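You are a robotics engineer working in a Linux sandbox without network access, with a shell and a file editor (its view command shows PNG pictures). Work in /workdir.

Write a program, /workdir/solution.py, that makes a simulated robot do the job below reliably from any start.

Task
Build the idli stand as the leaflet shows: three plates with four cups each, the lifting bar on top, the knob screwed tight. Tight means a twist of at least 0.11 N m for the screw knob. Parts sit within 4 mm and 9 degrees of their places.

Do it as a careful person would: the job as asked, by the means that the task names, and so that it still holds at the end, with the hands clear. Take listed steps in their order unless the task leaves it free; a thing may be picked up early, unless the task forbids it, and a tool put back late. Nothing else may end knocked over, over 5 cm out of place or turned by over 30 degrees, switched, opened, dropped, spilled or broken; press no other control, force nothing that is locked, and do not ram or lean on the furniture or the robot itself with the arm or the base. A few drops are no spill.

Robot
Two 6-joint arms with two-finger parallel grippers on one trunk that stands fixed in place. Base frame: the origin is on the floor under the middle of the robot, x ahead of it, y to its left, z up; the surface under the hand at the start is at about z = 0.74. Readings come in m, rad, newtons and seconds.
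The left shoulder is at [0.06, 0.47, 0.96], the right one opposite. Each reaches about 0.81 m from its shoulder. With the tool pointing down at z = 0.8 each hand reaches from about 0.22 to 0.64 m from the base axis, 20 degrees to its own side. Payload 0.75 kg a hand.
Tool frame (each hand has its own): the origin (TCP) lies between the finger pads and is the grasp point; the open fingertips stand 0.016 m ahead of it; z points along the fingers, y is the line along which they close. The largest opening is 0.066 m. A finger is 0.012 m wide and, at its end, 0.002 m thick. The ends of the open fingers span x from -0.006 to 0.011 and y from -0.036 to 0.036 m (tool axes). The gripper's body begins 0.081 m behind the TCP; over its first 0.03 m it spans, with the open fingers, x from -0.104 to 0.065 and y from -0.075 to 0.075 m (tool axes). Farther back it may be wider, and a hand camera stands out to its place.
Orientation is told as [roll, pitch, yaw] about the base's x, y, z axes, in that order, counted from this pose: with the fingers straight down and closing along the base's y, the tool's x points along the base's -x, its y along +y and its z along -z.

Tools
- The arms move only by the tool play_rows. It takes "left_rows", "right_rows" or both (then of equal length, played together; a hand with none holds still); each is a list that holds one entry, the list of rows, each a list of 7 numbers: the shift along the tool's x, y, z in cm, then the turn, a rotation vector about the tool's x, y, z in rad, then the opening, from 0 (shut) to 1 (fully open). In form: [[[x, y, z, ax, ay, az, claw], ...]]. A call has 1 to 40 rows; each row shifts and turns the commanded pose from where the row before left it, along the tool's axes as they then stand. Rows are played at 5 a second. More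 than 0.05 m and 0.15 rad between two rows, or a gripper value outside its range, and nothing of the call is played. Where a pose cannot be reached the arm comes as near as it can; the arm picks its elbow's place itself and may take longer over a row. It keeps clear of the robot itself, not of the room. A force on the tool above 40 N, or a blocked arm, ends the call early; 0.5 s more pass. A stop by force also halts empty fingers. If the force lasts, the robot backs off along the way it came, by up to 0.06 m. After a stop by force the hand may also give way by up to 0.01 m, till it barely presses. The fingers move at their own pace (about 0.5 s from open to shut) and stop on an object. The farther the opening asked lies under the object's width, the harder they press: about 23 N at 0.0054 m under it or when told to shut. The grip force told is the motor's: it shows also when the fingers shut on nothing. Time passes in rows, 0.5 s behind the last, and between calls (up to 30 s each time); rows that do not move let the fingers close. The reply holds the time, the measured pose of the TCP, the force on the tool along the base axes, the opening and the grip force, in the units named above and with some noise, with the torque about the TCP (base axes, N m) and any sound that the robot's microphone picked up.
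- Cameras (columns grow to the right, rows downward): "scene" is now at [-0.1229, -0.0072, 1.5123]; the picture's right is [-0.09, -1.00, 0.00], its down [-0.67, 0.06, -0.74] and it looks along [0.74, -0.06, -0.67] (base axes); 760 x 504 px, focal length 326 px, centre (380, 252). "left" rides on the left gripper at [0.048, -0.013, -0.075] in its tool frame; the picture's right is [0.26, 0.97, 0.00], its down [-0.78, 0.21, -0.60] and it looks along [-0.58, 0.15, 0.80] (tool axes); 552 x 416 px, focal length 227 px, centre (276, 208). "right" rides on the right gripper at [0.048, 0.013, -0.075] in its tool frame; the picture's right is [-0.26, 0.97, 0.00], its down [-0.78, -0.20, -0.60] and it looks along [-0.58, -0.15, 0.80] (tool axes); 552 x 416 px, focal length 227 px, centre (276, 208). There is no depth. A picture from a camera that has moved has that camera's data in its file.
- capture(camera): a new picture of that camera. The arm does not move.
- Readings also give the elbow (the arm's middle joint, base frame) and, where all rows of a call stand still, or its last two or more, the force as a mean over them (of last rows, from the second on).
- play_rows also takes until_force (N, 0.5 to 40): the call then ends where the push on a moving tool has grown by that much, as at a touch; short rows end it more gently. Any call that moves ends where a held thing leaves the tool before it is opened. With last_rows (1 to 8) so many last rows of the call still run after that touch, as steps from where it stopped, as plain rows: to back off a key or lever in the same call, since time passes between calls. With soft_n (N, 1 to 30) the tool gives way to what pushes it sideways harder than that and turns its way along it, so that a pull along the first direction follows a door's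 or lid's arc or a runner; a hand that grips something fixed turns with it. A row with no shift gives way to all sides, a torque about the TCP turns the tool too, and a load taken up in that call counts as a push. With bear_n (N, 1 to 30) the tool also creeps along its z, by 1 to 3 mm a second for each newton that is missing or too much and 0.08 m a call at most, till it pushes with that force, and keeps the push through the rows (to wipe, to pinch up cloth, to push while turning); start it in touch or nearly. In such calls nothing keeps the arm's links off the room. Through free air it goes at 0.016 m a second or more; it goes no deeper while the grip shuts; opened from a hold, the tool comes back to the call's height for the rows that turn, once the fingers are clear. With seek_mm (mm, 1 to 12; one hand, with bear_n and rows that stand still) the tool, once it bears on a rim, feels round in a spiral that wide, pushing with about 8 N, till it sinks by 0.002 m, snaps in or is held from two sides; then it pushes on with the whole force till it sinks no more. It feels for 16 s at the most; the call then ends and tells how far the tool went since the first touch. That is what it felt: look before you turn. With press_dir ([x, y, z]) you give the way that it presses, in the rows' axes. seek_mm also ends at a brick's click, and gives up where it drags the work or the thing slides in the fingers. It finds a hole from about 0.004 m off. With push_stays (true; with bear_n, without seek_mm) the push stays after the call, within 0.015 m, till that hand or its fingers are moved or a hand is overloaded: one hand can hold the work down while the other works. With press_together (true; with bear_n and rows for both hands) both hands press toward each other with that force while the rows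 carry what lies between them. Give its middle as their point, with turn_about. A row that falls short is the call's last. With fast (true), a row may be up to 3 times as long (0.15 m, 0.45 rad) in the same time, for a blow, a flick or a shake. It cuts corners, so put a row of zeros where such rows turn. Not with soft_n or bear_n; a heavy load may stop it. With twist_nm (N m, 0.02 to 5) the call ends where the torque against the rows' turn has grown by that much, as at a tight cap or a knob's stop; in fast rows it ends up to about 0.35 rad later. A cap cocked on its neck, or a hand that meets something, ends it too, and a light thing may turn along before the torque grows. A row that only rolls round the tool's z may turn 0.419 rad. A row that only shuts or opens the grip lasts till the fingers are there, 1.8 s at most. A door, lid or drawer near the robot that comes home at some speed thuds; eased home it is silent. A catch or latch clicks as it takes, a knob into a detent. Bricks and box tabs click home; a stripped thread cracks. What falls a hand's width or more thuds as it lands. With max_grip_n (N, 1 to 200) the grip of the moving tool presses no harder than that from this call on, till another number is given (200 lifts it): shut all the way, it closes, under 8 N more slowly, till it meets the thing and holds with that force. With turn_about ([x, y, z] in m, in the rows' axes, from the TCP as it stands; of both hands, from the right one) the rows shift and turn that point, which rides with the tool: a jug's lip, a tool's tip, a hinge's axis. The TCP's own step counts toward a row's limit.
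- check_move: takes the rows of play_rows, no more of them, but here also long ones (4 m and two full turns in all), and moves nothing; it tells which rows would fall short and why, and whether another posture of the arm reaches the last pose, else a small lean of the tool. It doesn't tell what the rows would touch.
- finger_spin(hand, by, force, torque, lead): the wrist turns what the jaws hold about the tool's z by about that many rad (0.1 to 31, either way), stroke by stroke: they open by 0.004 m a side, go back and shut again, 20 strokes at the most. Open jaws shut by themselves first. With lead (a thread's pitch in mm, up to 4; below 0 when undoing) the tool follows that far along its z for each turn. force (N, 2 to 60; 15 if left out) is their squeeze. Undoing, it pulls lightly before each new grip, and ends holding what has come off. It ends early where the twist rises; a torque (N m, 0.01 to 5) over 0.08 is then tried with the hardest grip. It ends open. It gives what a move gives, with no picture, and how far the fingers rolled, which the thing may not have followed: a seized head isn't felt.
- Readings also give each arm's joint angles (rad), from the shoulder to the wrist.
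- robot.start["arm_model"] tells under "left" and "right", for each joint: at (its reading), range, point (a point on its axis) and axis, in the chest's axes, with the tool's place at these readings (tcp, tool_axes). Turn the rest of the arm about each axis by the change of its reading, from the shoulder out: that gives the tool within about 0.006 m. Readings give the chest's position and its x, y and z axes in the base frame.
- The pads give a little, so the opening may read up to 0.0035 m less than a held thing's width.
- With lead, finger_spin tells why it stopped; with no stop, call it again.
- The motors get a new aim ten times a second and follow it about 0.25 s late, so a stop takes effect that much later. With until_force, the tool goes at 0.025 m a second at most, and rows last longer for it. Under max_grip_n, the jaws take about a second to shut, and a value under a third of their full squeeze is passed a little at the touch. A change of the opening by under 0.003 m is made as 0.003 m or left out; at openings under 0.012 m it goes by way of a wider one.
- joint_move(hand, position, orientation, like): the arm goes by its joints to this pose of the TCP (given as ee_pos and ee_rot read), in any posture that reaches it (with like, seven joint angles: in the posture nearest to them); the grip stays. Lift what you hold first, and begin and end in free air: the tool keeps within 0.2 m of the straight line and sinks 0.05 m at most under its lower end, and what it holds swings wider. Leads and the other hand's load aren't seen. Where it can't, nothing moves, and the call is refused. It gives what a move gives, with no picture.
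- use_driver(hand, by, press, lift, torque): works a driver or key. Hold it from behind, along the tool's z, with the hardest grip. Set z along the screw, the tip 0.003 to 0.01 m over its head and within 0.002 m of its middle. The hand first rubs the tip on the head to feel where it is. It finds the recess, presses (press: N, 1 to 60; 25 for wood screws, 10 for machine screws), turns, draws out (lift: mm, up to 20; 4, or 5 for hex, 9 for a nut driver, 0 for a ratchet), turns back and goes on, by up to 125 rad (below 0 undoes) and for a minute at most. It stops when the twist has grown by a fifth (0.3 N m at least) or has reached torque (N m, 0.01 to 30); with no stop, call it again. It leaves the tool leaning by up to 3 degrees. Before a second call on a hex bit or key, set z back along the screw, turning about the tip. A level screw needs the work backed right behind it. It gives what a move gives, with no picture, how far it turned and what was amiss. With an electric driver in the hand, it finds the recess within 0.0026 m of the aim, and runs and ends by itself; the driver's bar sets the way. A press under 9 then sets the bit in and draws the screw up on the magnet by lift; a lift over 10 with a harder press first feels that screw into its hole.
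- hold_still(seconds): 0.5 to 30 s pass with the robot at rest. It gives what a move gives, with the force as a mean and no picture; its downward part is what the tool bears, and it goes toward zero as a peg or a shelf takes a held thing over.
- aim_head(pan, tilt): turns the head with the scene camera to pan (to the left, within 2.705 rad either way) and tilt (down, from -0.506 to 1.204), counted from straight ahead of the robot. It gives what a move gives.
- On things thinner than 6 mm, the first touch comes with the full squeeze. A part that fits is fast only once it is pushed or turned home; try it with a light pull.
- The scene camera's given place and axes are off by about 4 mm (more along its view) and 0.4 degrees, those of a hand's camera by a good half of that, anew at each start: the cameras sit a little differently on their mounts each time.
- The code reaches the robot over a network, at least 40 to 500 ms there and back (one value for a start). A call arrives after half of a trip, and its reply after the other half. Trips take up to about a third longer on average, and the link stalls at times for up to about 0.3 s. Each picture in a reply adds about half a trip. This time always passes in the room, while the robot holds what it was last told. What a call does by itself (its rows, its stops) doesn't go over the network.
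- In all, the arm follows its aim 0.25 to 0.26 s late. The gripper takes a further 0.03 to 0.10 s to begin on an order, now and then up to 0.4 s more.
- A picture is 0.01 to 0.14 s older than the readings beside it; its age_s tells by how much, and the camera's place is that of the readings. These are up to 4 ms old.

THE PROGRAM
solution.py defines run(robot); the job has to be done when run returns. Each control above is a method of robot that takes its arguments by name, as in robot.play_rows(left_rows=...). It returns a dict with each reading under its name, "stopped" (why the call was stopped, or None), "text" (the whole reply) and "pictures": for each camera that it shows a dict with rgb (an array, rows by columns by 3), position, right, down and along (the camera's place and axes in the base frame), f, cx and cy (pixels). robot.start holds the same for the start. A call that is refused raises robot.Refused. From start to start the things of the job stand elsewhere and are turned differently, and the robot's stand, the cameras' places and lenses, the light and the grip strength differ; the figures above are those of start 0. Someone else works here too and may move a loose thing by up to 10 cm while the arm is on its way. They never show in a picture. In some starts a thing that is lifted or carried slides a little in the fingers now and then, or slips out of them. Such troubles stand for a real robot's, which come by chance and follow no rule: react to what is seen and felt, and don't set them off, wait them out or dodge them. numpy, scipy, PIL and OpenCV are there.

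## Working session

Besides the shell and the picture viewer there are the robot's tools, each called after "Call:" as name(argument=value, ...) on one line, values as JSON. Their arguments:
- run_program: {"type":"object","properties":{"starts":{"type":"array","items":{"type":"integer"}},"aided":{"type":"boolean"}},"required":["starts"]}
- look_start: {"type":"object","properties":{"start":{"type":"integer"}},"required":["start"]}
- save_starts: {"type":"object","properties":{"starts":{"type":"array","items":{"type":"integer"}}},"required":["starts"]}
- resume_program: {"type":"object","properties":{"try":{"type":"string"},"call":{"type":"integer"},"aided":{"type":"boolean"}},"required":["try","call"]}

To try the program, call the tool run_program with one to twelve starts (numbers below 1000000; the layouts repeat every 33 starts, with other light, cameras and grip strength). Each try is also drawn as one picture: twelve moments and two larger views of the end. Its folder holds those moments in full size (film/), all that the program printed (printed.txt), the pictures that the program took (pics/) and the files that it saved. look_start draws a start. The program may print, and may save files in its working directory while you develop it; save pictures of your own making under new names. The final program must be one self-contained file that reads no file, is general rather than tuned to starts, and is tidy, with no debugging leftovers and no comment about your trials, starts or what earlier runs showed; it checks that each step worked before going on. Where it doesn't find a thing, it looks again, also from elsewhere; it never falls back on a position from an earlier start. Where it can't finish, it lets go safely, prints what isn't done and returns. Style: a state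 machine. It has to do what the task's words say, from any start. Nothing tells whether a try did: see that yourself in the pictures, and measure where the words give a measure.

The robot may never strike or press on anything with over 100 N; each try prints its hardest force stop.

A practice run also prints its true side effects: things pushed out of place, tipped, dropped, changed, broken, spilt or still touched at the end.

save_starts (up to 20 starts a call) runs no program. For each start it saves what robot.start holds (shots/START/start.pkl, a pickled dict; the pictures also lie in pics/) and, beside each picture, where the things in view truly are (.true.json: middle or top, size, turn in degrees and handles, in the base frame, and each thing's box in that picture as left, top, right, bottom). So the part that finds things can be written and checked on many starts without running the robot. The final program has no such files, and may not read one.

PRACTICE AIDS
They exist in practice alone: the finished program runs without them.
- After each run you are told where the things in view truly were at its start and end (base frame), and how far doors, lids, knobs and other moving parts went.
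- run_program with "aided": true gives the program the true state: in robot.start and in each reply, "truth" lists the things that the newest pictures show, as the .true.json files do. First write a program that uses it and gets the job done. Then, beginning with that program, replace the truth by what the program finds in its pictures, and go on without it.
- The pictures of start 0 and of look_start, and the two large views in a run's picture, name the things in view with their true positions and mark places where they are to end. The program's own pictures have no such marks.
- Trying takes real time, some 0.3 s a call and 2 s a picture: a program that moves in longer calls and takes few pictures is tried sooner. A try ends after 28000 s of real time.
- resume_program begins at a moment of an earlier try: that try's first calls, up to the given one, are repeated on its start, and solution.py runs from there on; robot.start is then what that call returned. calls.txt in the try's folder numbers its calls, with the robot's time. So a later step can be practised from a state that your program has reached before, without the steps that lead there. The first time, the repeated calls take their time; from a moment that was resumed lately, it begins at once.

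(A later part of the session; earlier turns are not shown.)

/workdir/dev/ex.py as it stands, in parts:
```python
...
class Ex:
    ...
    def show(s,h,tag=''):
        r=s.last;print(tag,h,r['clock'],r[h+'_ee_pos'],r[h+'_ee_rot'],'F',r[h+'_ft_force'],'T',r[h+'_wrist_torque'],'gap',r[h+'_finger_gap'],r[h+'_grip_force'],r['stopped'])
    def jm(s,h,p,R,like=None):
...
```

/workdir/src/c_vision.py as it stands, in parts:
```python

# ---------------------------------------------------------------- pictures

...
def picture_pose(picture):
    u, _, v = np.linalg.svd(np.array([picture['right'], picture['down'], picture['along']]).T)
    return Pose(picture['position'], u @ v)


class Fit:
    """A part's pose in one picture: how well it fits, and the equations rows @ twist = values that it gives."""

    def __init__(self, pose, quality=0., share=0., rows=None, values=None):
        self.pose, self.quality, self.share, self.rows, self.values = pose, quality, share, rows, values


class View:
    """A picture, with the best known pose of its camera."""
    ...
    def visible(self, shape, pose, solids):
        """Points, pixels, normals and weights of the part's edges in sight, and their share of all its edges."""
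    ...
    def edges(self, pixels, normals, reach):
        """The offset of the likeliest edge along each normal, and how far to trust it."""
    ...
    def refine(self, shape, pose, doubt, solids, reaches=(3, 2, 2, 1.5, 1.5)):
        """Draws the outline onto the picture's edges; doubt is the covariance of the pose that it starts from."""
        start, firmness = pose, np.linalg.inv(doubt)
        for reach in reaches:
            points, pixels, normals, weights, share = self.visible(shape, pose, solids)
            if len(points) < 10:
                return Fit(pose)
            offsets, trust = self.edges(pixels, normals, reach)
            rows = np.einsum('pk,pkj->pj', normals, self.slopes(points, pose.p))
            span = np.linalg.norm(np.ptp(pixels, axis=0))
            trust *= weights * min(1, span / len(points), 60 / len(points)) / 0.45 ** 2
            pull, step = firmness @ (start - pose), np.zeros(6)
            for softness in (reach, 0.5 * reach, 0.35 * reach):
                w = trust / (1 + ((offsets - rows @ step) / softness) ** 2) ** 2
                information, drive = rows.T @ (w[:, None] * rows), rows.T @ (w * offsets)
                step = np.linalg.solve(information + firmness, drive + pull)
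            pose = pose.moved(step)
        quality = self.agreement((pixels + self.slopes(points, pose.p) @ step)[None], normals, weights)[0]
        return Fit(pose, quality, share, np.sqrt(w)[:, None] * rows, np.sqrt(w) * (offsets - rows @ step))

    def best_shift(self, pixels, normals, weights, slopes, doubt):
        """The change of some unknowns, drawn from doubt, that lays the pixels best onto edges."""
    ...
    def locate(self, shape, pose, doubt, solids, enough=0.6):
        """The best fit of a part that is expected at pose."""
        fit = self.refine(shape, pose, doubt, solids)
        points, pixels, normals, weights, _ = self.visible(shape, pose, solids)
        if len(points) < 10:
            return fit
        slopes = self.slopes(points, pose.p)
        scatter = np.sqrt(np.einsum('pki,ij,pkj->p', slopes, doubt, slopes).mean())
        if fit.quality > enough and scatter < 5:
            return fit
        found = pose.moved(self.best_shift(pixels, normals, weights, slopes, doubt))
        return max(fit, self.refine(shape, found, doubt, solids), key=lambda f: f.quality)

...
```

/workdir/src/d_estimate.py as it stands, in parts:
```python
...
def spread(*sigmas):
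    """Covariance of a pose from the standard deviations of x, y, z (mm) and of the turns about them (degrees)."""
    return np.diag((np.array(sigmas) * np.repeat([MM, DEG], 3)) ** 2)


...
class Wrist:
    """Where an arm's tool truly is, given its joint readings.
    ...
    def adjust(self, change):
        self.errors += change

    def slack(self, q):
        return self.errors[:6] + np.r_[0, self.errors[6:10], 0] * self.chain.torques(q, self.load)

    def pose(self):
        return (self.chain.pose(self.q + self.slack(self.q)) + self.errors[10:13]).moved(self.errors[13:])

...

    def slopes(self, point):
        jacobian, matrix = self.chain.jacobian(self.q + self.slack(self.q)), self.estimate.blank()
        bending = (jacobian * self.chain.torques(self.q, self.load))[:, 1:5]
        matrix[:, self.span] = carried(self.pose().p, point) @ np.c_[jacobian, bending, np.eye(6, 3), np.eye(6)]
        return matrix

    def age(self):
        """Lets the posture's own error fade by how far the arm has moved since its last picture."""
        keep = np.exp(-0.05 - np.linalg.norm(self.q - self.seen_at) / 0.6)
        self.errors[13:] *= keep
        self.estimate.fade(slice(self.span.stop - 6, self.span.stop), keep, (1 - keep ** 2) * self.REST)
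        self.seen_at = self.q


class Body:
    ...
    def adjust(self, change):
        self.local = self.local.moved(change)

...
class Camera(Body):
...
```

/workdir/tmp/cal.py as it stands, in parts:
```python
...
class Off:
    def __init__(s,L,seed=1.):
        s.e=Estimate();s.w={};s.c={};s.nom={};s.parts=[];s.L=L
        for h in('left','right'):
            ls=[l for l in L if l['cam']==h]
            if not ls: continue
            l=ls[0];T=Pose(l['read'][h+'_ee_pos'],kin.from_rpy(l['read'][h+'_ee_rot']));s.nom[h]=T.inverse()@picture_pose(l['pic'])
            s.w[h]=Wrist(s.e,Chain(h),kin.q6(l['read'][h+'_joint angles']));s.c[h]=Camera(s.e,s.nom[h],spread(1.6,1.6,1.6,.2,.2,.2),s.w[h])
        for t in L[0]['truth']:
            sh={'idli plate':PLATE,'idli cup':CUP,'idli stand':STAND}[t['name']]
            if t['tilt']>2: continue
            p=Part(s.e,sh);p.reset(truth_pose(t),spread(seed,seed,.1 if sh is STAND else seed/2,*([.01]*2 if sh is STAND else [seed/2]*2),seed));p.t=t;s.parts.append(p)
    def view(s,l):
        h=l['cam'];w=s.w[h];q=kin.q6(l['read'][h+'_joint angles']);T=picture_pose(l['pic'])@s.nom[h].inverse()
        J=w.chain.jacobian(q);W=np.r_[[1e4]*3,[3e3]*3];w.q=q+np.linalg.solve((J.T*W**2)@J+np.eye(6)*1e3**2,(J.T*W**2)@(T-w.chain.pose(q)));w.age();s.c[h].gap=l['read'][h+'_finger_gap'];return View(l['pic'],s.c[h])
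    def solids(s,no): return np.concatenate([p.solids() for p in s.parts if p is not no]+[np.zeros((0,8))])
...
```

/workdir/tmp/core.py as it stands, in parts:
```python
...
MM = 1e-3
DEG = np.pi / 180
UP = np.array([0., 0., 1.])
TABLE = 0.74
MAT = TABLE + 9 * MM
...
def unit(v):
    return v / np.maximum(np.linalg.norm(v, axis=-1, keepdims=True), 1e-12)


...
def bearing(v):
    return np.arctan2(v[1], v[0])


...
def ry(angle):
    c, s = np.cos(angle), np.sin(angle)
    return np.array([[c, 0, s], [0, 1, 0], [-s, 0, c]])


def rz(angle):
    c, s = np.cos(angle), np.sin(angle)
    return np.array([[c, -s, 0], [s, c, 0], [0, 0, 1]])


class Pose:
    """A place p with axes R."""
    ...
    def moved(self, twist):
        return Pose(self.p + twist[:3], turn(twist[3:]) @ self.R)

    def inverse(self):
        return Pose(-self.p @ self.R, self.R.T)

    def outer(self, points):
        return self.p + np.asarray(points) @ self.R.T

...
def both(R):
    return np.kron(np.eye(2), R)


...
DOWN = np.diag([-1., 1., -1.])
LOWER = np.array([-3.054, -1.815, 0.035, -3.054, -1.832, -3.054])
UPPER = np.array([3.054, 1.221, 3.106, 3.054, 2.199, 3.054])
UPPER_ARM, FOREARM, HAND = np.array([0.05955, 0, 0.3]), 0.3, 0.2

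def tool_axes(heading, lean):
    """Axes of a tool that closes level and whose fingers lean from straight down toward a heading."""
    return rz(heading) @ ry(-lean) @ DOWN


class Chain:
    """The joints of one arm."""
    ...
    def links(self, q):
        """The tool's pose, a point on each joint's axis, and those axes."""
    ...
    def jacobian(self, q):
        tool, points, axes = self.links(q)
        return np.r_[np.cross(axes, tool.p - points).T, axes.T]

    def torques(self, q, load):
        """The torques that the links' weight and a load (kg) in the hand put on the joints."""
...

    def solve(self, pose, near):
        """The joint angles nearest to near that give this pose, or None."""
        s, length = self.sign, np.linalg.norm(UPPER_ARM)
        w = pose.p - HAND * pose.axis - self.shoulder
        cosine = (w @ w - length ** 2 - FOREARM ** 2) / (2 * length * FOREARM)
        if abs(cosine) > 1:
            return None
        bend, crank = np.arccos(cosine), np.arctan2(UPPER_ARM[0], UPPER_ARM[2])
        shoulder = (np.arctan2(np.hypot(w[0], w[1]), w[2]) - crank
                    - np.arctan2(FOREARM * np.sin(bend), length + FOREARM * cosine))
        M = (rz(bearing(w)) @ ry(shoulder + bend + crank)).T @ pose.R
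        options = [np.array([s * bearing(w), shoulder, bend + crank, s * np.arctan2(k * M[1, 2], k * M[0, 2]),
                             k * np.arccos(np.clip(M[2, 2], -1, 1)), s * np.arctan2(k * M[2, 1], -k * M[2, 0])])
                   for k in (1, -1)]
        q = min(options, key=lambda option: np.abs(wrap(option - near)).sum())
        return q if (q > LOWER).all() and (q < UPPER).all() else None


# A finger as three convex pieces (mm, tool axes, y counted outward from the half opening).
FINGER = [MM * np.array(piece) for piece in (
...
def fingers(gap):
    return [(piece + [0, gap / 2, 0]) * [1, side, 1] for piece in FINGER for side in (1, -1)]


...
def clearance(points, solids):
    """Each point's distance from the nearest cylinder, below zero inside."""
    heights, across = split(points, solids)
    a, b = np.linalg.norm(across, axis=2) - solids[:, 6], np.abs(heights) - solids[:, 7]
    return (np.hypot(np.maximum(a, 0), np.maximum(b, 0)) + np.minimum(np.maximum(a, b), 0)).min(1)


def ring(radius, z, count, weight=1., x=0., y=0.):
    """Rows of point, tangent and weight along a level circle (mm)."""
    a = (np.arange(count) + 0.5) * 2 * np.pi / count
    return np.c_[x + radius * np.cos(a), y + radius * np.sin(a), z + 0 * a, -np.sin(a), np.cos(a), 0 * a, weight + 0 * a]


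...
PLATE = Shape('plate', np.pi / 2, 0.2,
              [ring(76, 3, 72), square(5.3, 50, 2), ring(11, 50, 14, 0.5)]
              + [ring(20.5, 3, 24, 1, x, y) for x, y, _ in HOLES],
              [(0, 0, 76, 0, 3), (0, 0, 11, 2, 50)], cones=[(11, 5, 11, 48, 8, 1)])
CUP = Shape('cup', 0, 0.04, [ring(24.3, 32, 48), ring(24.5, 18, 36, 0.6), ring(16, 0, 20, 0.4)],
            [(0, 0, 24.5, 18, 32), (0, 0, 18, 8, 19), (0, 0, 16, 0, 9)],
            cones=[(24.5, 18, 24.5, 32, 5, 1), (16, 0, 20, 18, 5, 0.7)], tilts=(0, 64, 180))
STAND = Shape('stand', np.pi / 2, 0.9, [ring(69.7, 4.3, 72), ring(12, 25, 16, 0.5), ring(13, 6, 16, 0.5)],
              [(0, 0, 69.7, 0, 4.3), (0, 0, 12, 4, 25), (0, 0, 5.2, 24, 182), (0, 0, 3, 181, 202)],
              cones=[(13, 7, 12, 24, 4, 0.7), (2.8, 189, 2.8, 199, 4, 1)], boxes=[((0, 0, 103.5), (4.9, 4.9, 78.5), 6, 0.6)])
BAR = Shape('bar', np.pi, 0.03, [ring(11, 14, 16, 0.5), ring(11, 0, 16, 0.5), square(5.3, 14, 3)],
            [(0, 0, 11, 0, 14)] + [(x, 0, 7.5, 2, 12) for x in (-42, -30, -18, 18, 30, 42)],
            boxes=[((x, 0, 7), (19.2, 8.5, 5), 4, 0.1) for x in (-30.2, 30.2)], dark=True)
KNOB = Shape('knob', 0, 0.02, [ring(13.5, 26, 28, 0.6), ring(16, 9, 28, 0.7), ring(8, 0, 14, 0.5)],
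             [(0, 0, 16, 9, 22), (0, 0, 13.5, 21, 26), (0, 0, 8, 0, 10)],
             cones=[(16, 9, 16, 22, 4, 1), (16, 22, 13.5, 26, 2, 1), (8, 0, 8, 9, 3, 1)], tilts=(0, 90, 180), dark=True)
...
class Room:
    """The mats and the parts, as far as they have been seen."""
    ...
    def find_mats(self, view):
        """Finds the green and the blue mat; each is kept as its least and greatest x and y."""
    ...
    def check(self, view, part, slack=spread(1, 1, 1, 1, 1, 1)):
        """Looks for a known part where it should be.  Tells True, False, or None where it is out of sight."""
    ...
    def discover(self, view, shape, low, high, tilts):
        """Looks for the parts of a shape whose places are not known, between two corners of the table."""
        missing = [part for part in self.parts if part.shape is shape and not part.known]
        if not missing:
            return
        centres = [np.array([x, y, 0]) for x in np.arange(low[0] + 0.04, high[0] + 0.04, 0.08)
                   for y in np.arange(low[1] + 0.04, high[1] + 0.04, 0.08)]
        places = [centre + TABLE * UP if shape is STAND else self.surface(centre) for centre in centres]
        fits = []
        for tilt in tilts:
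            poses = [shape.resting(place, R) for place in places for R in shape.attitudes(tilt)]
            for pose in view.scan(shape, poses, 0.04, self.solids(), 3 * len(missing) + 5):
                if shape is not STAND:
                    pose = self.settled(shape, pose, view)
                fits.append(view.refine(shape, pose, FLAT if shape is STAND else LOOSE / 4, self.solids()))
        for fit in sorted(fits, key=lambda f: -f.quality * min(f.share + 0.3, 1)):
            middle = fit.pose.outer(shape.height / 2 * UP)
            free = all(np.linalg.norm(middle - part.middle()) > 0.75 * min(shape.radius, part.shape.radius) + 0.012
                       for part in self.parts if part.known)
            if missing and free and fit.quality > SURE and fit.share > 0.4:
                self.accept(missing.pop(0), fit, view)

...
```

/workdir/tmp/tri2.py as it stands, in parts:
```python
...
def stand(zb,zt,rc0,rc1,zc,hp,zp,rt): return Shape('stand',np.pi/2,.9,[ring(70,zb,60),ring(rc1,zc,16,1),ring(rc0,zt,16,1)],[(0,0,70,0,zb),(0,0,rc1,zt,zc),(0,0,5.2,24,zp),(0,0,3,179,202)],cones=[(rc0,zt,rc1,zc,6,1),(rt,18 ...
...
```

```bash
cd /workdir && cat > src/f_arm.py <<'E'

# ---------------------------------------------------------------- moving an arm

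class Trouble(Exception):
    """A step has not worked out."""


def hand_balls(sign, gap):
    """Balls (x, y, z, radius in tool axes) that stand for the fingers and, after them, the gripper's body."""
    cuts = [(16, -1.5, 7.5, 0, 2), (8, -4, 9, 0.7, 4.5), (-2, -7.5, 11.5, 1.6, 8), (-14, -11.5, 14.5, 2.7, 13),
            (-27, -16, 17.5, 4, 18), (-40, -20, 21, 5, 23), (-52, -25, 27, 6, 26), (-68, -27, 19, 7, 26)]
    tips = [[x, side * (y + gap / 2 / MM), z, 0] for z, *ends in cuts
            for x in (ends[0], (ends[0] + ends[1]) / 2, ends[1]) for y in ends[2:] for side in (1, -1)]
    body = ([[x, y, -95, 15] for x in (-9, 9) for y in np.linspace(-63, 63, 8)]
            + [[x, y, z, 18] for x in (-89, -70) for y in (-10, 10) for z in (-114, -124)]
            + [[-42, 0, -126, 16], [55, 13 * sign, -85, 14], [35, 10 * sign, -92, 9],
               [0, 0, -125, 30], [0, 0, -160, 32], [0, 0, -200, 38]])
    return MM * np.array(tips + body)


def eased(count):
    """Shares of a way for count rows: it starts gently and ends more gently still."""
    t = np.arange(1, count + 1) / count
    speeds = np.minimum(np.minimum(t * count / 2, 1), ((1 - t) * count / 3.5 + 0.25) ** 2)
    return np.cumsum(speeds) / speeds.sum()


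class Arm:
    """Brings a tool to true poses, making up for the joints' errors, sag and friction."""

    STIFFNESS = np.array([43, 265, 227, 10.4, 37, 10.4])
    SIGHT = unit(np.array([-0.24, 0, 0.97]))

    def __init__(self, robot, side, room):
        self.robot, self.side, self.room = robot, side, room
        self.chain = Chain(side)
        self.wrist = Wrist(room.estimate, self.chain, np.delete(robot.start[side + '_joint angles'], 2))
        self.mount = self.told_pose(robot.start).inverse() @ picture_pose(robot.start['pictures'][side])
        self.camera = Camera(room.estimate, self.mount, spread(1.6, 1.6, 1.6, 0.22, 0.22, 0.22), self.wrist)
        self.command, self.way, self.learnt = self.wrist.q, np.zeros(6), np.zeros((2, 6))
        self.held, self.opening, self.aligned = None, 0.066, False
        self.sense(robot.start)

    # ------------------------------------------------------------ readings

    def told_pose(self, reply):
        return Pose(reply[self.side + '_ee_pos'], Rotation.from_euler('xyz', reply[self.side + '_ee_rot']).as_matrix() @ DOWN)

    def follow(self, q, told):
        """Sets the joint readings to those near q that agree best with the told pose of the tool."""
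        weighted = self.chain.jacobian(q).T * np.repeat([1e2, 10], 3)
        self.wrist.q = q + np.linalg.solve(weighted @ self.chain.jacobian(q) + 0.3 * np.eye(6),
                                           weighted @ (told - self.chain.pose(q)))

    def sense(self, reply):
        self.follow(np.delete(reply[self.side + '_joint angles'], 2), self.told_pose(reply))
        self.gap = self.camera.gap = reply[self.side + '_finger_gap']
        self.force = np.array(reply[self.side + '_ft_force'])
        return reply

    def pose(self):
        return self.wrist.pose()

    def picture(self):
        picture = self.robot.capture(camera=self.side)['pictures'][self.side]
        self.follow(self.wrist.q, picture_pose(picture) @ self.mount.inverse())
        self.wrist.age()
        view = View(picture, self.camera)
        if not self.aligned:
            self.align(view)
        return view

    def align(self, view):
        """Gets a first idea of the joints' zero errors by laying all known parts onto a picture."""
        seen = [view.visible(part.shape, part.pose(), self.room.solids(part)) for part in self.room.parts if part.known]
        points, pixels, normals, weights = (np.concatenate([edges[k] for edges in seen]) for k in range(4))
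        if len(points) > 60:
            some, span = slice(None, None, 1 + len(points) // 400), self.wrist.span
            slopes = -view.slopes(points[some], view.pose.p) @ self.wrist.slopes(view.pose.p)[:, span]
            doubt = self.room.estimate.covariance[span, span] + np.diag(np.r_[[0] * 10, 6e-3, 6e-3, 0, [0] * 6] ** 2)
            self.wrist.adjust(view.best_shift(pixels[some], normals[some], weights[some], slopes, doubt))
            view.pose, self.aligned = self.camera.pose(), True

    # ------------------------------------------------------------ planning

    def posture(self, pose, spare=0.):
        """Joint readings for a true pose, well within the joints' ranges and off the straight arm, or None."""
        q = self.wrist.reading(pose)
        low, high = np.array([-2.2, -1.6, 0.42, -2.7, 0.25, -2.9]), np.array([2.2, 1.18, 2.95, 2.7, 2.1, 2.9])
        return q if q is not None and (q > low + spare).all() and (q < high - spare).all() else None

    def viewpoint(self, point, R, distance):
        """The tool's pose with these axes from which the camera sees a point clear of the fingers."""
        return Pose(point - R @ (distance * self.SIGHT + self.mount.p), R)

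    def trace(self, poses, start=None, straight=True):
        """Legs (arrays of joint readings) through the poses, or None where one is out of reach."""
        q, legs = self.wrist.q if start is None else start, []
        for pose in poses:
            here, end = self.wrist.pose(q), self.posture(pose)
            if end is None:
                return None
            twist = pose - here
            shares = np.linspace(0, 1, 3 + int(np.linalg.norm(twist[:3]) / 0.012 + np.abs(end - q).max() / 0.1))
            between = [self.wrist.reading(here.moved(s * twist)) if straight else q + s * (end - q) for s in shares[1:-1]]
            if any(step is None for step in between):
                return None
            leg = np.array([q, *between, end])
            if np.abs(np.diff(leg, axis=0)).max() > 0.35 or leg[:, 4].min() < min(0.2, q[4]) or leg[:, 2].min() < min(0.36, q[2]):
                return None
            legs.append(leg)
            q = end
        return legs

    def room_at(self, q, solids, gap, load=()):
        """The least distance of arm, fingers and the load's balls from the solids, the table and the wall."""
        tool, joints, _ = self.chain.links(q + self.wrist.slack(q))
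        balls = np.concatenate([hand_balls(self.chain.sign, gap), np.reshape(load, (-1, 4))])
        points = np.r_[self.wrist.pose(q).outer(balls[:, :3]), np.linspace(joints[2], joints[3], 8)]
        radii = np.r_[balls[:, 3], [0.036] * 8]
        ground = np.full(len(points), TABLE)
        for low, high in self.room.mats:
            ground[((points[:, :2] > low - 0.006) & (points[:, :2] < high + 0.006)).all(1)] = MAT
        distances = np.minimum(points[:, 2] - ground, points[:, 1] + 0.6)
        near = solids[np.linalg.norm(solids[:, :3] - (tool.p + joints[3]) / 2, axis=1) < 0.33]
        if len(near):
            distances = np.minimum(distances, clearance(points, near))
        return (distances - radii).min()

    def load_balls(self, shape, local):
        """Balls in tool axes along the rims of a part that is held at the local pose."""
        rims = [ring(r, z, 6 + int(r / 0.004), 0, x, y)[:, :3] for x, y, r, *ends in shape.solids for z in ends]
        points = local.outer(np.concatenate(rims))
        return np.c_[points, np.zeros(len(points))]

    def is_clear(self, legs, margin):
        """Tells whether a way keeps the margin, or near its ends at least the room that there is."""
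        path, solids = np.concatenate(legs), self.room.solids(self.held)
        load = self.load_balls(self.held.shape, self.held.local) if self.held else ()
        places = np.array([self.chain.pose(q).p for q in path])
        needed = np.full(len(path), margin)
        for end in (0, -1):
            there = self.room_at(path[end], solids, self.gap, load) - 1.5 * MM
            needed = np.minimum(needed, there + 0.12 * np.linalg.norm(places - places[end], axis=1))
        order = np.argsort(np.arange(len(path)) % 4, kind='stable')
        return all(self.room_at(path[k], solids, self.gap, load) > needed[k] for k in order)

    def detours(self, goal):
        """Lists of poses by way of which the goal may be reached, the likeliest first."""
        here, random = self.pose(), np.random.default_rng(0)
        yield []
        for height in (0, 0.83, 0.87, 0.92, 0.98, 1.03):
            level = max(height, here.p[2], goal.p[2])
            yield [pose + (level - pose.p[2]) * UP for pose in (here, goal) if level > pose.p[2] + 0.01]
        for attempt in range(400):
            vias = []
            for pose, share in ((here, 0.3), (goal, 0.7)):
                place = pose.p + random.choice([0, share]) * (goal.p + here.p - 2 * pose.p) / 2
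                place = place + random.normal(0, 0.015 + attempt / 5000, 3)
                place[2] = max(here.p[2], goal.p[2]) + random.uniform(-0.02, 0.04 + attempt / 2000)
                vias.append(Pose(place, rz(random.normal(0, 0.1 + attempt / 300)) @ pose.R))
            middle = vias[0].moved((vias[1] - vias[0]) / 2)
            middle = Pose(middle.p + random.normal(0, 0.05, 3) * [1, 1, 0], rz(random.uniform(-np.pi, np.pi)) @ goal.R)
            yield vias if attempt % 2 else [vias[0], middle, vias[1]]

    def route(self, goal):
        for vias in self.detours(goal):
            legs = self.trace([*vias, goal], straight=self.held is not None)
            if legs and self.is_clear(legs, 0.018):
                return legs
        raise Trouble(f'the {self.side} arm finds no free way')

    # ------------------------------------------------------------ moving

    def lag(self, q):
        """Command minus reading for each joint: while it turns backward, and while it turns forward."""
        own = self.chain.torques(q, 0)
        shoulder, roll = own[1] - 6, -20 * own[3]
        table = [[-4, -36 - 3.8 * shoulder, -17, roll - 3, -4, -4], [3, -2 - 1.3 * shoulder, 1, roll + 3, 5, 4]]
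        return 1e-3 * np.array(table) - (self.chain.torques(q, self.wrist.load) - own) / self.STIFFNESS + self.learnt

    def timed(self, leg, step):
        """The readings to aim at, row by row, for a leg that is to be run at step (m) a row."""
        places = np.array([self.chain.pose(q).p for q in leg])
        rows = np.maximum(np.linalg.norm(np.diff(places, axis=0), axis=1) / step,
                          np.abs(np.diff(leg, axis=0)).max(1) / min(0.1, 6 * step))
        marks = np.r_[0, np.cumsum(rows + 1e-9)]
        return np.array([np.interp(eased(3 + int(marks[-1] + 0.5)) * marks[-1], marks, joint) for joint in leg.T]).T

    def rows(self, aims):
        """Rows for play_rows that bring the joints to these readings, and the command and way after each."""
        way, last, pose, rows, states = self.way, self.wrist.q, self.chain.pose(self.command), [], []
        for q in aims:
            way, last = np.clip(way + (q - last) / 0.0008, -1, 1), q
            backward, forward = self.lag(q)
            command = q + backward + (forward - backward) * (way + 1) / 2
            goal = self.chain.pose(command)
            twist = goal - pose
            count = 1 + int(max(np.linalg.norm(twist[:3]) / 0.048, np.linalg.norm(twist[3:]) / 0.145))
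            for _ in range(count):
                step = both(pose.R.T) @ twist / count
                rows.append([*(100 * step[:3]).tolist(), *step[3:].tolist(), self.opening / 0.066])
                states.append((command, way))
                pose = pose.moved(twist / count)
        return rows, states

    def play(self, legs, step, free=True, **options):
        """Runs the legs; tells whether they were run to the end.  In free air the arm's lag is learnt."""
        rows, states = self.rows(np.concatenate([self.timed(leg, step) for leg in legs]))
        for first in range(0, len(rows), 40):
            reply = self.sense(self.robot.play_rows(**{self.side + '_rows': [rows[first:first + 40]]}, **options))
            self.command, self.way = states[min(first + 40, len(rows)) - 1]
            if reply['stopped']:
                self.command, self.way, self.stop = self.wrist.q, np.zeros(6), reply['stopped']
                return False
        backward, forward = self.lag(self.wrist.q)
        lag = self.command - self.wrist.q
        if free:
            miss = np.clip(lag - np.where(self.way > 0, forward, backward), -0.01, 0.01) * (np.abs(self.way) > 0.99)
            self.learnt += (0.3 if step > 0.012 else 0.7) * miss * [self.way < 0, self.way > 0]
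            backward, forward = self.lag(self.wrist.q)
        self.way = np.clip(2 * (lag - backward) / np.maximum(forward - backward, 0.002) - 1, -1, 1)
        return True

    def move(self, poses, step=0.012, **options):
        """Goes straight through the poses."""
        legs = self.trace(poses)
        if legs is None:
            raise Trouble(f'the {self.side} arm cannot reach')
        return self.play(legs, step, **options)

    def travel(self, goal):
        if not self.play(self.route(goal), 0.022 if self.held else 0.035):
            raise Trouble(f'the {self.side} arm was stopped on its way: {self.stop}')

    def settle(self, goal, within=1.2 * MM):
        """Corrects the tool's pose in free air till it is within a distance of the goal."""
        for _ in range(4):
            miss = goal - self.pose()
            if np.linalg.norm(miss[:3]) < within and np.linalg.norm(miss[3:]) < within / 0.1:
                return
            self.move([goal], 0.004)

    def jump(self, q):
        """Goes by the joints, in free air, to a known command."""
        pose = self.chain.pose(q)
        self.sense(self.robot.joint_move(hand=self.side, position=pose.p.tolist(), like=np.insert(q, 2, 0).tolist(),
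                                         orientation=Rotation.from_matrix(pose.R @ DOWN).as_euler('xyz').tolist()))
        self.command, self.way = q, np.zeros(6)

    def grip(self, opening, **options):
        self.opening = opening
        self.sense(self.robot.play_rows(**{self.side + '_rows': [[[0.] * 6 + [opening / 0.066]] * 2]}, **options))
E
python - <<'E'
s=open('/workdir/src/a_base.py').read()
i=s.index('    def solve(');j=s.index('# A finger as')
s=s[:i]+'''    def solve(self, pose):
        """The joint angles that give this pose with the elbow up and the wrist not flipped, or None."""
        s, length = self.sign, np.linalg.norm(UPPER_ARM)
        w = pose.p - HAND * pose.axis - self.shoulder
        cosine = (w @ w - length ** 2 - FOREARM ** 2) / (2 * length * FOREARM)
        if abs(cosine) > 1:
            return None
        bend, crank = np.arccos(cosine), np.arctan2(UPPER_ARM[0], UPPER_ARM[2])
        shoulder = (np.arctan2(np.hypot(w[0], w[1]), w[2]) - crank
                    - np.arctan2(FOREARM * np.sin(bend), length + FOREARM * cosine))
        M = (rz(bearing(w)) @ ry(shoulder + bend + crank)).T @ pose.R
        return np.array([s * bearing(w), shoulder, bend + crank, s * np.arctan2(M[1, 2], M[0, 2]),
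                         np.arccos(np.clip(M[2, 2], -1, 1)), s * np.arctan2(M[2, 1], -M[2, 0])])


'''+s[j:]
s=s.replace("LOWER = np.array([-3.054, -1.815, 0.035, -3.054, -1.832, -3.054])\nUPPER = np.array([3.054, 1.221, 3.106, 3.054, 2.199, 3.054])\n","")
open('/workdir/src/a_base.py','w').write(s)
s=open('/workdir/src/d_estimate.py').read()
i=s.index('    def pose(self):\n        return (self.chain');j=s.index('    def slopes(self, point):\n        jacobian')
s=s[:i]+'''    def pose(self, q=None):
        q = self.q if q is None else q
        return (self.chain.pose(q + self.slack(q)) + self.errors[10:13]).moved(self.errors[13:])

    def reading(self, pose):
        """The joint readings at which the tool truly has this pose, or None."""
        q = self.chain.solve(pose.moved(-self.errors[13:]) + -self.errors[10:13])
        return None if q is None else q - self.slack(q - self.errors[:6])

'''+s[j:]
open('/workdir/src/d_estimate.py','w').write(s)
s=open('/workdir/src/c_vision.py').read()
s=s.replace("def __init__(self, pose, quality=0., share=0., rows=None, values=None):\n        self.pose, self.quality, self.share, self.rows, self.values = pose, quality, share, rows, values\n","def __init__(self, pose, quality=0., share=0., weight=0., rows=None, values=None):\n        self.pose, self.quality, self.share, self.rows, self.values = pose, quality, share, rows, values\n        self.evidence = quality * np.sqrt(weight)\n")
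s=s.replace("return Fit(pose, quality, share, np.sqrt","return Fit(pose, quality, share, weights.sum(), np.sqrt").replace("key=lambda f: f.quality)","key=lambda f: f.evidence)")
open('/workdir/src/c_vision.py','w').write(s)
s=open('/workdir/src/e_room.py').read()
s=s.replace("key=lambda f: -f.quality * min(f.share + 0.3, 1)","key=lambda f: -f.evidence")
open('/workdir/src/e_room.py','w').write(s)
E
cat > dev/rec.py <<'E'
import pickle,time,sys,zlib,traceback,numpy as np
class Rec:
    """records all calls; tape.pkl is written at the end"""
    def __init__(s,robot): s._r=robot;s.Refused=robot.Refused;s.start=robot.start;s.tape=[('start',{},robot.start)];s.truth=robot.start.get('truth');s.n=0;s.clock=0
    def __getattr__(s,name):
        def call(**k):
            try: r=getattr(s._r,name)(**k)
            except s.Refused as e: s.tape.append((name,k,str(e)));raise
            s.tape.append((name,k,r));s.n+=1;s.truth=r.get('truth') or s.truth;s.clock=r.get('clock',s.clock);return r
        return call
    def save(s): pickle.dump(s.tape,open('tape.pkl','wb'))
class End(BaseException): pass
class Play:
    class Refused(Exception): pass
    def __init__(s,run): s.tape=pickle.load(open(f'/workdir/runs/{run}/tape.pkl','rb'));s.start=s.tape[0][2];s.i=0;s.n=0;s.truth=s.start.get('truth');s.clock=0
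    def __getattr__(s,name):
        def call(**k):
            while True:
                s.i+=1
                if s.i>=len(s.tape): raise End()
                n,kk,r=s.tape[s.i]
                if n==name and k.get('camera')==kk.get('camera'): break
                if name!='capture' and n=='capture':
                    s.i-=1;return s.last
                if n=='capture': raise End()
            if isinstance(r,str): raise s.Refused(r)
            s.n=s.i;s.truth=r.get('truth') or s.truth;s.clock=r.get('clock',s.clock)
            if name!='capture': s.last=r
            return r
        return call
E
cat > tmp/meas.py <<'E'
import sys;sys.path[:0]=['/workdir/dev']
from lib import *
from core import *
from rec import *
def program(robot,log,hook=lambda *a:None):
    room=Room();L,R=Arm(robot,'left',room),Arm(robot,'right',room)
    robot.play_rows(left_rows=[[[1,0,-3,0,0,0,1]]*3])
    for a in(L,R): a.jump(a.chain.solve(Pose([.27,-.45*a.chain.sign,1.08],tool_axes(0,0))))
    robot.aim_head(pan=0.,tilt=.85);pic=robot.capture(camera='scene')['pictures']['scene']
    cam=Camera(room.estimate,picture_pose(pic),spread(5,5,7,.45,.45,.45));sv=View(pic,cam);room.find_mats(sv)
    for sh,lo,hi in((STAND,(.3,-.15),(.65,.1)),(PLATE,(.25,.05),(.75,.52)),(BAR,(.22,0),(.7,.5)),(KNOB,(.22,0),(.7,.5)),(CUP,(.22,-.55),(.8,.05))): room.discover(sv,sh,lo,hi,(0,))
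    def look(a,point,off,lean,dist,settle=False):
        h=bearing(point-a.chain.shoulder)+off*DEG;g=a.viewpoint(point,tool_axes(h,lean*DEG),dist);q=a.posture(g)
        if q is None or a.room_at(q,room.solids(),.066)<.012: print('skip',point,off,lean,dist,q);return
        try: a.travel(g)
        except Trouble as e: print(e);return
        e0=g-a.pose()
        if settle: a.settle(g)
        e1=g-a.pose();v=a.picture();res=[]
        for p in sorted((p for p in room.parts if p.known),key=lambda p:np.linalg.norm(p.middle()-v.pose.p)/p.shape.radius):
            if np.linalg.norm(p.middle()-v.pose.p)<.42: res.append((p,room.check(v,p)))
        hook(a,v,res,room);print(a.side[0],robot.n,'err %.1f %.1f'%(np.linalg.norm(e0[:3])*1e3,np.linalg.norm(e1[:3])*1e3),''.join(p.shape.name[0].upper() if ok else '' if ok is None else p.shape.name[0] for p,ok in res));return v
    for a in(L,R):
        def play(legs,step,free=True,a=a,old=a.play,**k):
            q0=a.wrist.q;w0=a.way;r=old(legs,step,free,**k);log.append((a.side,step,q0,w0,legs,a.command,a.wrist.q,a.learnt.copy()));return r
        a.play=play
    g=room.mats[0].mean(0);b=room.mats[1].mean(0)
    for dx,dy,off,lean in((-.03,0,0,5),(.1,-.08,-35,20),(.1,.12,40,20),(-.08,.05,60,5)): look(L,np.r_[g+[dx,dy],MAT],off,lean,.27)
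    for dx,dy,off,lean in((0,0,0,10),(-.13,-.1,-40,0),(-.1,.08,30,5),(.17,.1,-10,25),(.14,-.12,35,20)): look(R,np.r_[b+[dx,dy],MAT],off,lean,.27)
    sv.pose=cam.pose();room.find_mats(sv)
    for p in(room.knob,room.bar):
        if p.known:
            for off,lean,d in((0,5,.15),(70,35,.14),(-70,35,.14),(40,55,.14),(-40,55,.14)): look(L,p.middle(),off,lean,d,True)
    s=room.stand.pose().p
    for a in(L,R):
        for z,off,lean,d in((.1,-30,50,.2),(.19,30,45,.13),(.02,25,40,.16),(.19,-20,25,.14)): look(a,s+z*UP,off,lean,d,True)
        a.travel(Pose([.27,-.45*a.chain.sign,1.08],tool_axes(0,0)))
    return room
def run(robot):
    r=Rec(robot);log=[]
    try: program(r,log)
    finally: r.save();pickle.dump(log,open('servo.pkl','wb'))
E
python -c "
import sys;sys.path.insert(0,'dev')
import lib;lib.load()" && cat > solution.py <<'E'
import sys
sys.path[:0]=['/workdir/dev','/workdir/tmp']
from meas import run
E
```

```text
(no output)
```

Call:
run_program(starts=[1,9], aided=true)

```text
start 1: the program ran to its end; ended at 312 s after 107 calls; force stops 0; side effects: none; picture: runs/010_start1/film.png
truly, at the start (base frame, m): idli stand middle [0.471, 0.005, 0.841], turned -102.0 degrees; idli plate middle [0.578, 0.417, 0.774], turned -139.0 degrees; idli cup middle [0.317, -0.148, 0.765], turned -90.0 degrees; idli cup middle [0.501, -0.24, 0.765], turned 125.0 degrees; idli cup middle [0.317, -0.403, 0.756], turned 10.0 degrees; idli cup middle [0.39, -0.325, 0.765], turned 88.0 degrees; idli plate middle [0.523, 0.204, 0.774], turned -79.0 degrees; idli cup middle [0.397, -0.23, 0.765], turned -90.0 degrees; idli cup middle [0.459, -0.318, 0.765], turned -71.0 degrees; idli cup middle [0.492, -0.141, 0.765], turned -157.0 degrees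; idli cup middle [0.4, -0.401, 0.756], turned 132.0 degrees; idli plate middle [0.351, 0.376, 0.774], turned -68.0 degrees; idli cup middle [0.492, -0.4, 0.756], turned 70.0 degrees; idli cup middle [0.614, -0.039, 0.756], turned 146.0 degrees; idli cup middle [0.629, -0.246, 0.756], turned -18.0 degrees; idli cup middle [0.574, -0.38, 0.761], turned -34.0 degrees
truly, at the end (base frame, m): idli stand middle [0.471, 0.005, 0.841], turned -102.0 degrees; idli plate middle [0.578, 0.417, 0.774], turned -139.0 degrees; idli cup middle [0.317, -0.148, 0.765], turned -90.0 degrees; idli cup middle [0.501, -0.24, 0.765], turned 125.0 degrees; idli cup middle [0.317, -0.403, 0.756], turned 10.0 degrees; idli cup middle [0.39, -0.325, 0.765], turned 88.0 degrees; idli plate middle [0.523, 0.204, 0.774], turned -79.0 degrees; idli cup middle [0.397, -0.23, 0.765], turned -90.0 degrees; idli cup middle [0.459, -0.318, 0.765], turned -71.0 degrees; idli cup middle [0.492, -0.141, 0.765], turned -157.0 degrees; idli cup middle [0.4, -0.401, 0.756], turned 132.0 degrees; idli plate middle [0.351, 0.376, 0.774], turned -68.0 degrees; idli cup middle [0.492, -0.4, 0.756], turned 70.0 degrees; idli cup middle [0.614, -0.039, 0.756], turned 146.0 degrees; idli cup middle [0.629, -0.246, 0.756], turned -18.0 degrees; idli cup middle [0.574, -0.38, 0.761], turned -34.0 degrees
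l 7 err 1.7 1.7 PPPBK
l 9 err 1.4 1.4 PB
l 11 err 1.1 1.1 P
l 13 err 1.8 1.8 PPPB
r 15 err 1.3 1.3 CCCCCCCCC
r 17 err 0.4 0.4 CCCCCC
r 19 err 1.3 1.3 SCCCCCC
r 21 err 2.2 2.2 CCC
r 23 err 2.4 2.4 CcCCC
l 29 err 2.0 0.7 PPBSK
l 32 err 2.1 0.3 PBK
l 37 err 2.5 0.9 PBK
l 44 err 33.5 35.7 PPBSK
skip [0.325 0.24  0.763] -40 55 0.14 None
l 50 err 27.8 18.5 PBPC
l 56 err 16.8 6.2 BPPPK
l 63 err 10.4 42.4 PBSKc
l 70 err 9.5 3.5 PBPSPK
skip [0.403 0.208 0.754] -40 55 0.14 [ 0.197  0.516  2.247  1.702  0.865 -2.724]
l 77 err 25.9 28.6 SCcCC
l 83 err 58.5 17.7 Cc
l 89 err 35.0 23.1 SPCc
l 95 err 19.0 17.8 SCCcC
r 99 err 3.8 0.6 SPCCC
r 101 err 0.7 0.7 PBC
r 104 err 1.8 0.9 SPCC
r 106 err 0.6 0.6 SPCc

start 9: the program ran to its end; ended at 239 s after 97 calls; force stops 0; side effects: none; picture: runs/010_start9/film.png
truly, at the start (base frame, m): idli stand middle [0.521, -0.046, 0.841], turned 86.0 degrees; idli plate middle [0.637, 0.381, 0.774], turned 160.0 degrees; idli cup middle [0.447, -0.321, 0.765], turned -39.0 degrees; idli cup middle [0.302, -0.193, 0.761], turned -99.0 degrees; idli cup middle [0.367, -0.362, 0.765], turned -90.0 degrees; idli cup middle [0.449, -0.216, 0.765], turned 132.0 degrees; idli plate middle [0.581, 0.147, 0.774], turned -79.0 degrees; idli cup middle [0.339, -0.446, 0.756], turned -44.0 degrees; idli cup middle [0.523, -0.446, 0.756], turned -180.0 degrees; idli cup middle [0.555, -0.195, 0.765], turned 175.0 degrees; idli cup middle [0.534, -0.287, 0.765], turned -105.0 degrees; idli plate middle [0.409, 0.319, 0.774], turned -68.0 degrees; idli cup middle [0.303, -0.29, 0.761], turned -14.0 degrees; idli cup middle [0.635, -0.199, 0.765], turned -11.0 degrees; idli cup middle [0.607, -0.28, 0.765], turned -90.0 degrees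; idli cup middle [0.671, -0.445, 0.756], turned 100.0 degrees
truly, at the end (base frame, m): idli stand middle [0.521, -0.046, 0.841], turned 86.0 degrees; idli plate middle [0.637, 0.381, 0.774], turned 160.0 degrees; idli cup middle [0.447, -0.321, 0.765], turned -39.0 degrees; idli cup middle [0.302, -0.193, 0.761], turned -99.0 degrees; idli cup middle [0.367, -0.362, 0.765], turned -90.0 degrees; idli cup middle [0.449, -0.216, 0.765], turned 132.0 degrees; idli plate middle [0.581, 0.147, 0.774], turned -79.0 degrees; idli cup middle [0.339, -0.446, 0.756], turned -44.0 degrees; idli cup middle [0.523, -0.446, 0.756], turned -180.0 degrees; idli cup middle [0.555, -0.195, 0.765], turned 175.0 degrees; idli cup middle [0.534, -0.287, 0.765], turned -105.0 degrees; idli plate middle [0.409, 0.319, 0.774], turned -68.0 degrees; idli cup middle [0.303, -0.29, 0.761], turned -14.0 degrees; idli cup middle [0.635, -0.199, 0.765], turned -11.0 degrees; idli cup middle [0.607, -0.28, 0.765], turned -90.0 degrees; idli cup middle [0.671, -0.445, 0.756], turned 100.0 degrees
l 7 err 2.0 2.0 PPPBK
l 9 err 2.1 2.1 PB
l 11 err 0.3 0.3 P
l 13 err 1.1 1.1 PPPB
r 15 err 1.8 1.8 CCCCCCC
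r 17 err 2.5 2.5 CCCC
r 19 err 0.7 0.7 SCCcCCC
r 21 err 1.0 1.0 CCCC
r 23 err 1.2 1.2 CCC
l 29 err 3.2 1.7 PPBSK
l 32 err 2.7 0.4 PBK
l 36 err 2.0 0.6 BK
l 41 err 2.5 1.0 PBPSK
l 46 err 1.9 0.6 PBSK
l 52 err 1.3 1.8 PB
l 54 err 1.2 1.2 BPPPK
l 58 err 2.1 0.7 PBSK
l 62 err 2.5 1.1 PBPSKP
skip [0.457 0.15  0.754] -40 55 0.14 [ 0.316  0.626  1.954  1.607  0.794 -2.47 ]
l 69 err 3.9 0.9 SCCCc
l 73 err 5.7 0.4 PCC
l 75 err 0.5 0.5 SPCC
skip [ 0.522 -0.044  0.93 ] -20 25 0.14 None
r 80 err 3.5 1.1 SPCCCC
r 84 err 1.3 0.9 PB
r 90 err 3.5 1.4 SPK
r 96 err 2.5 1.7 SPCCC
```

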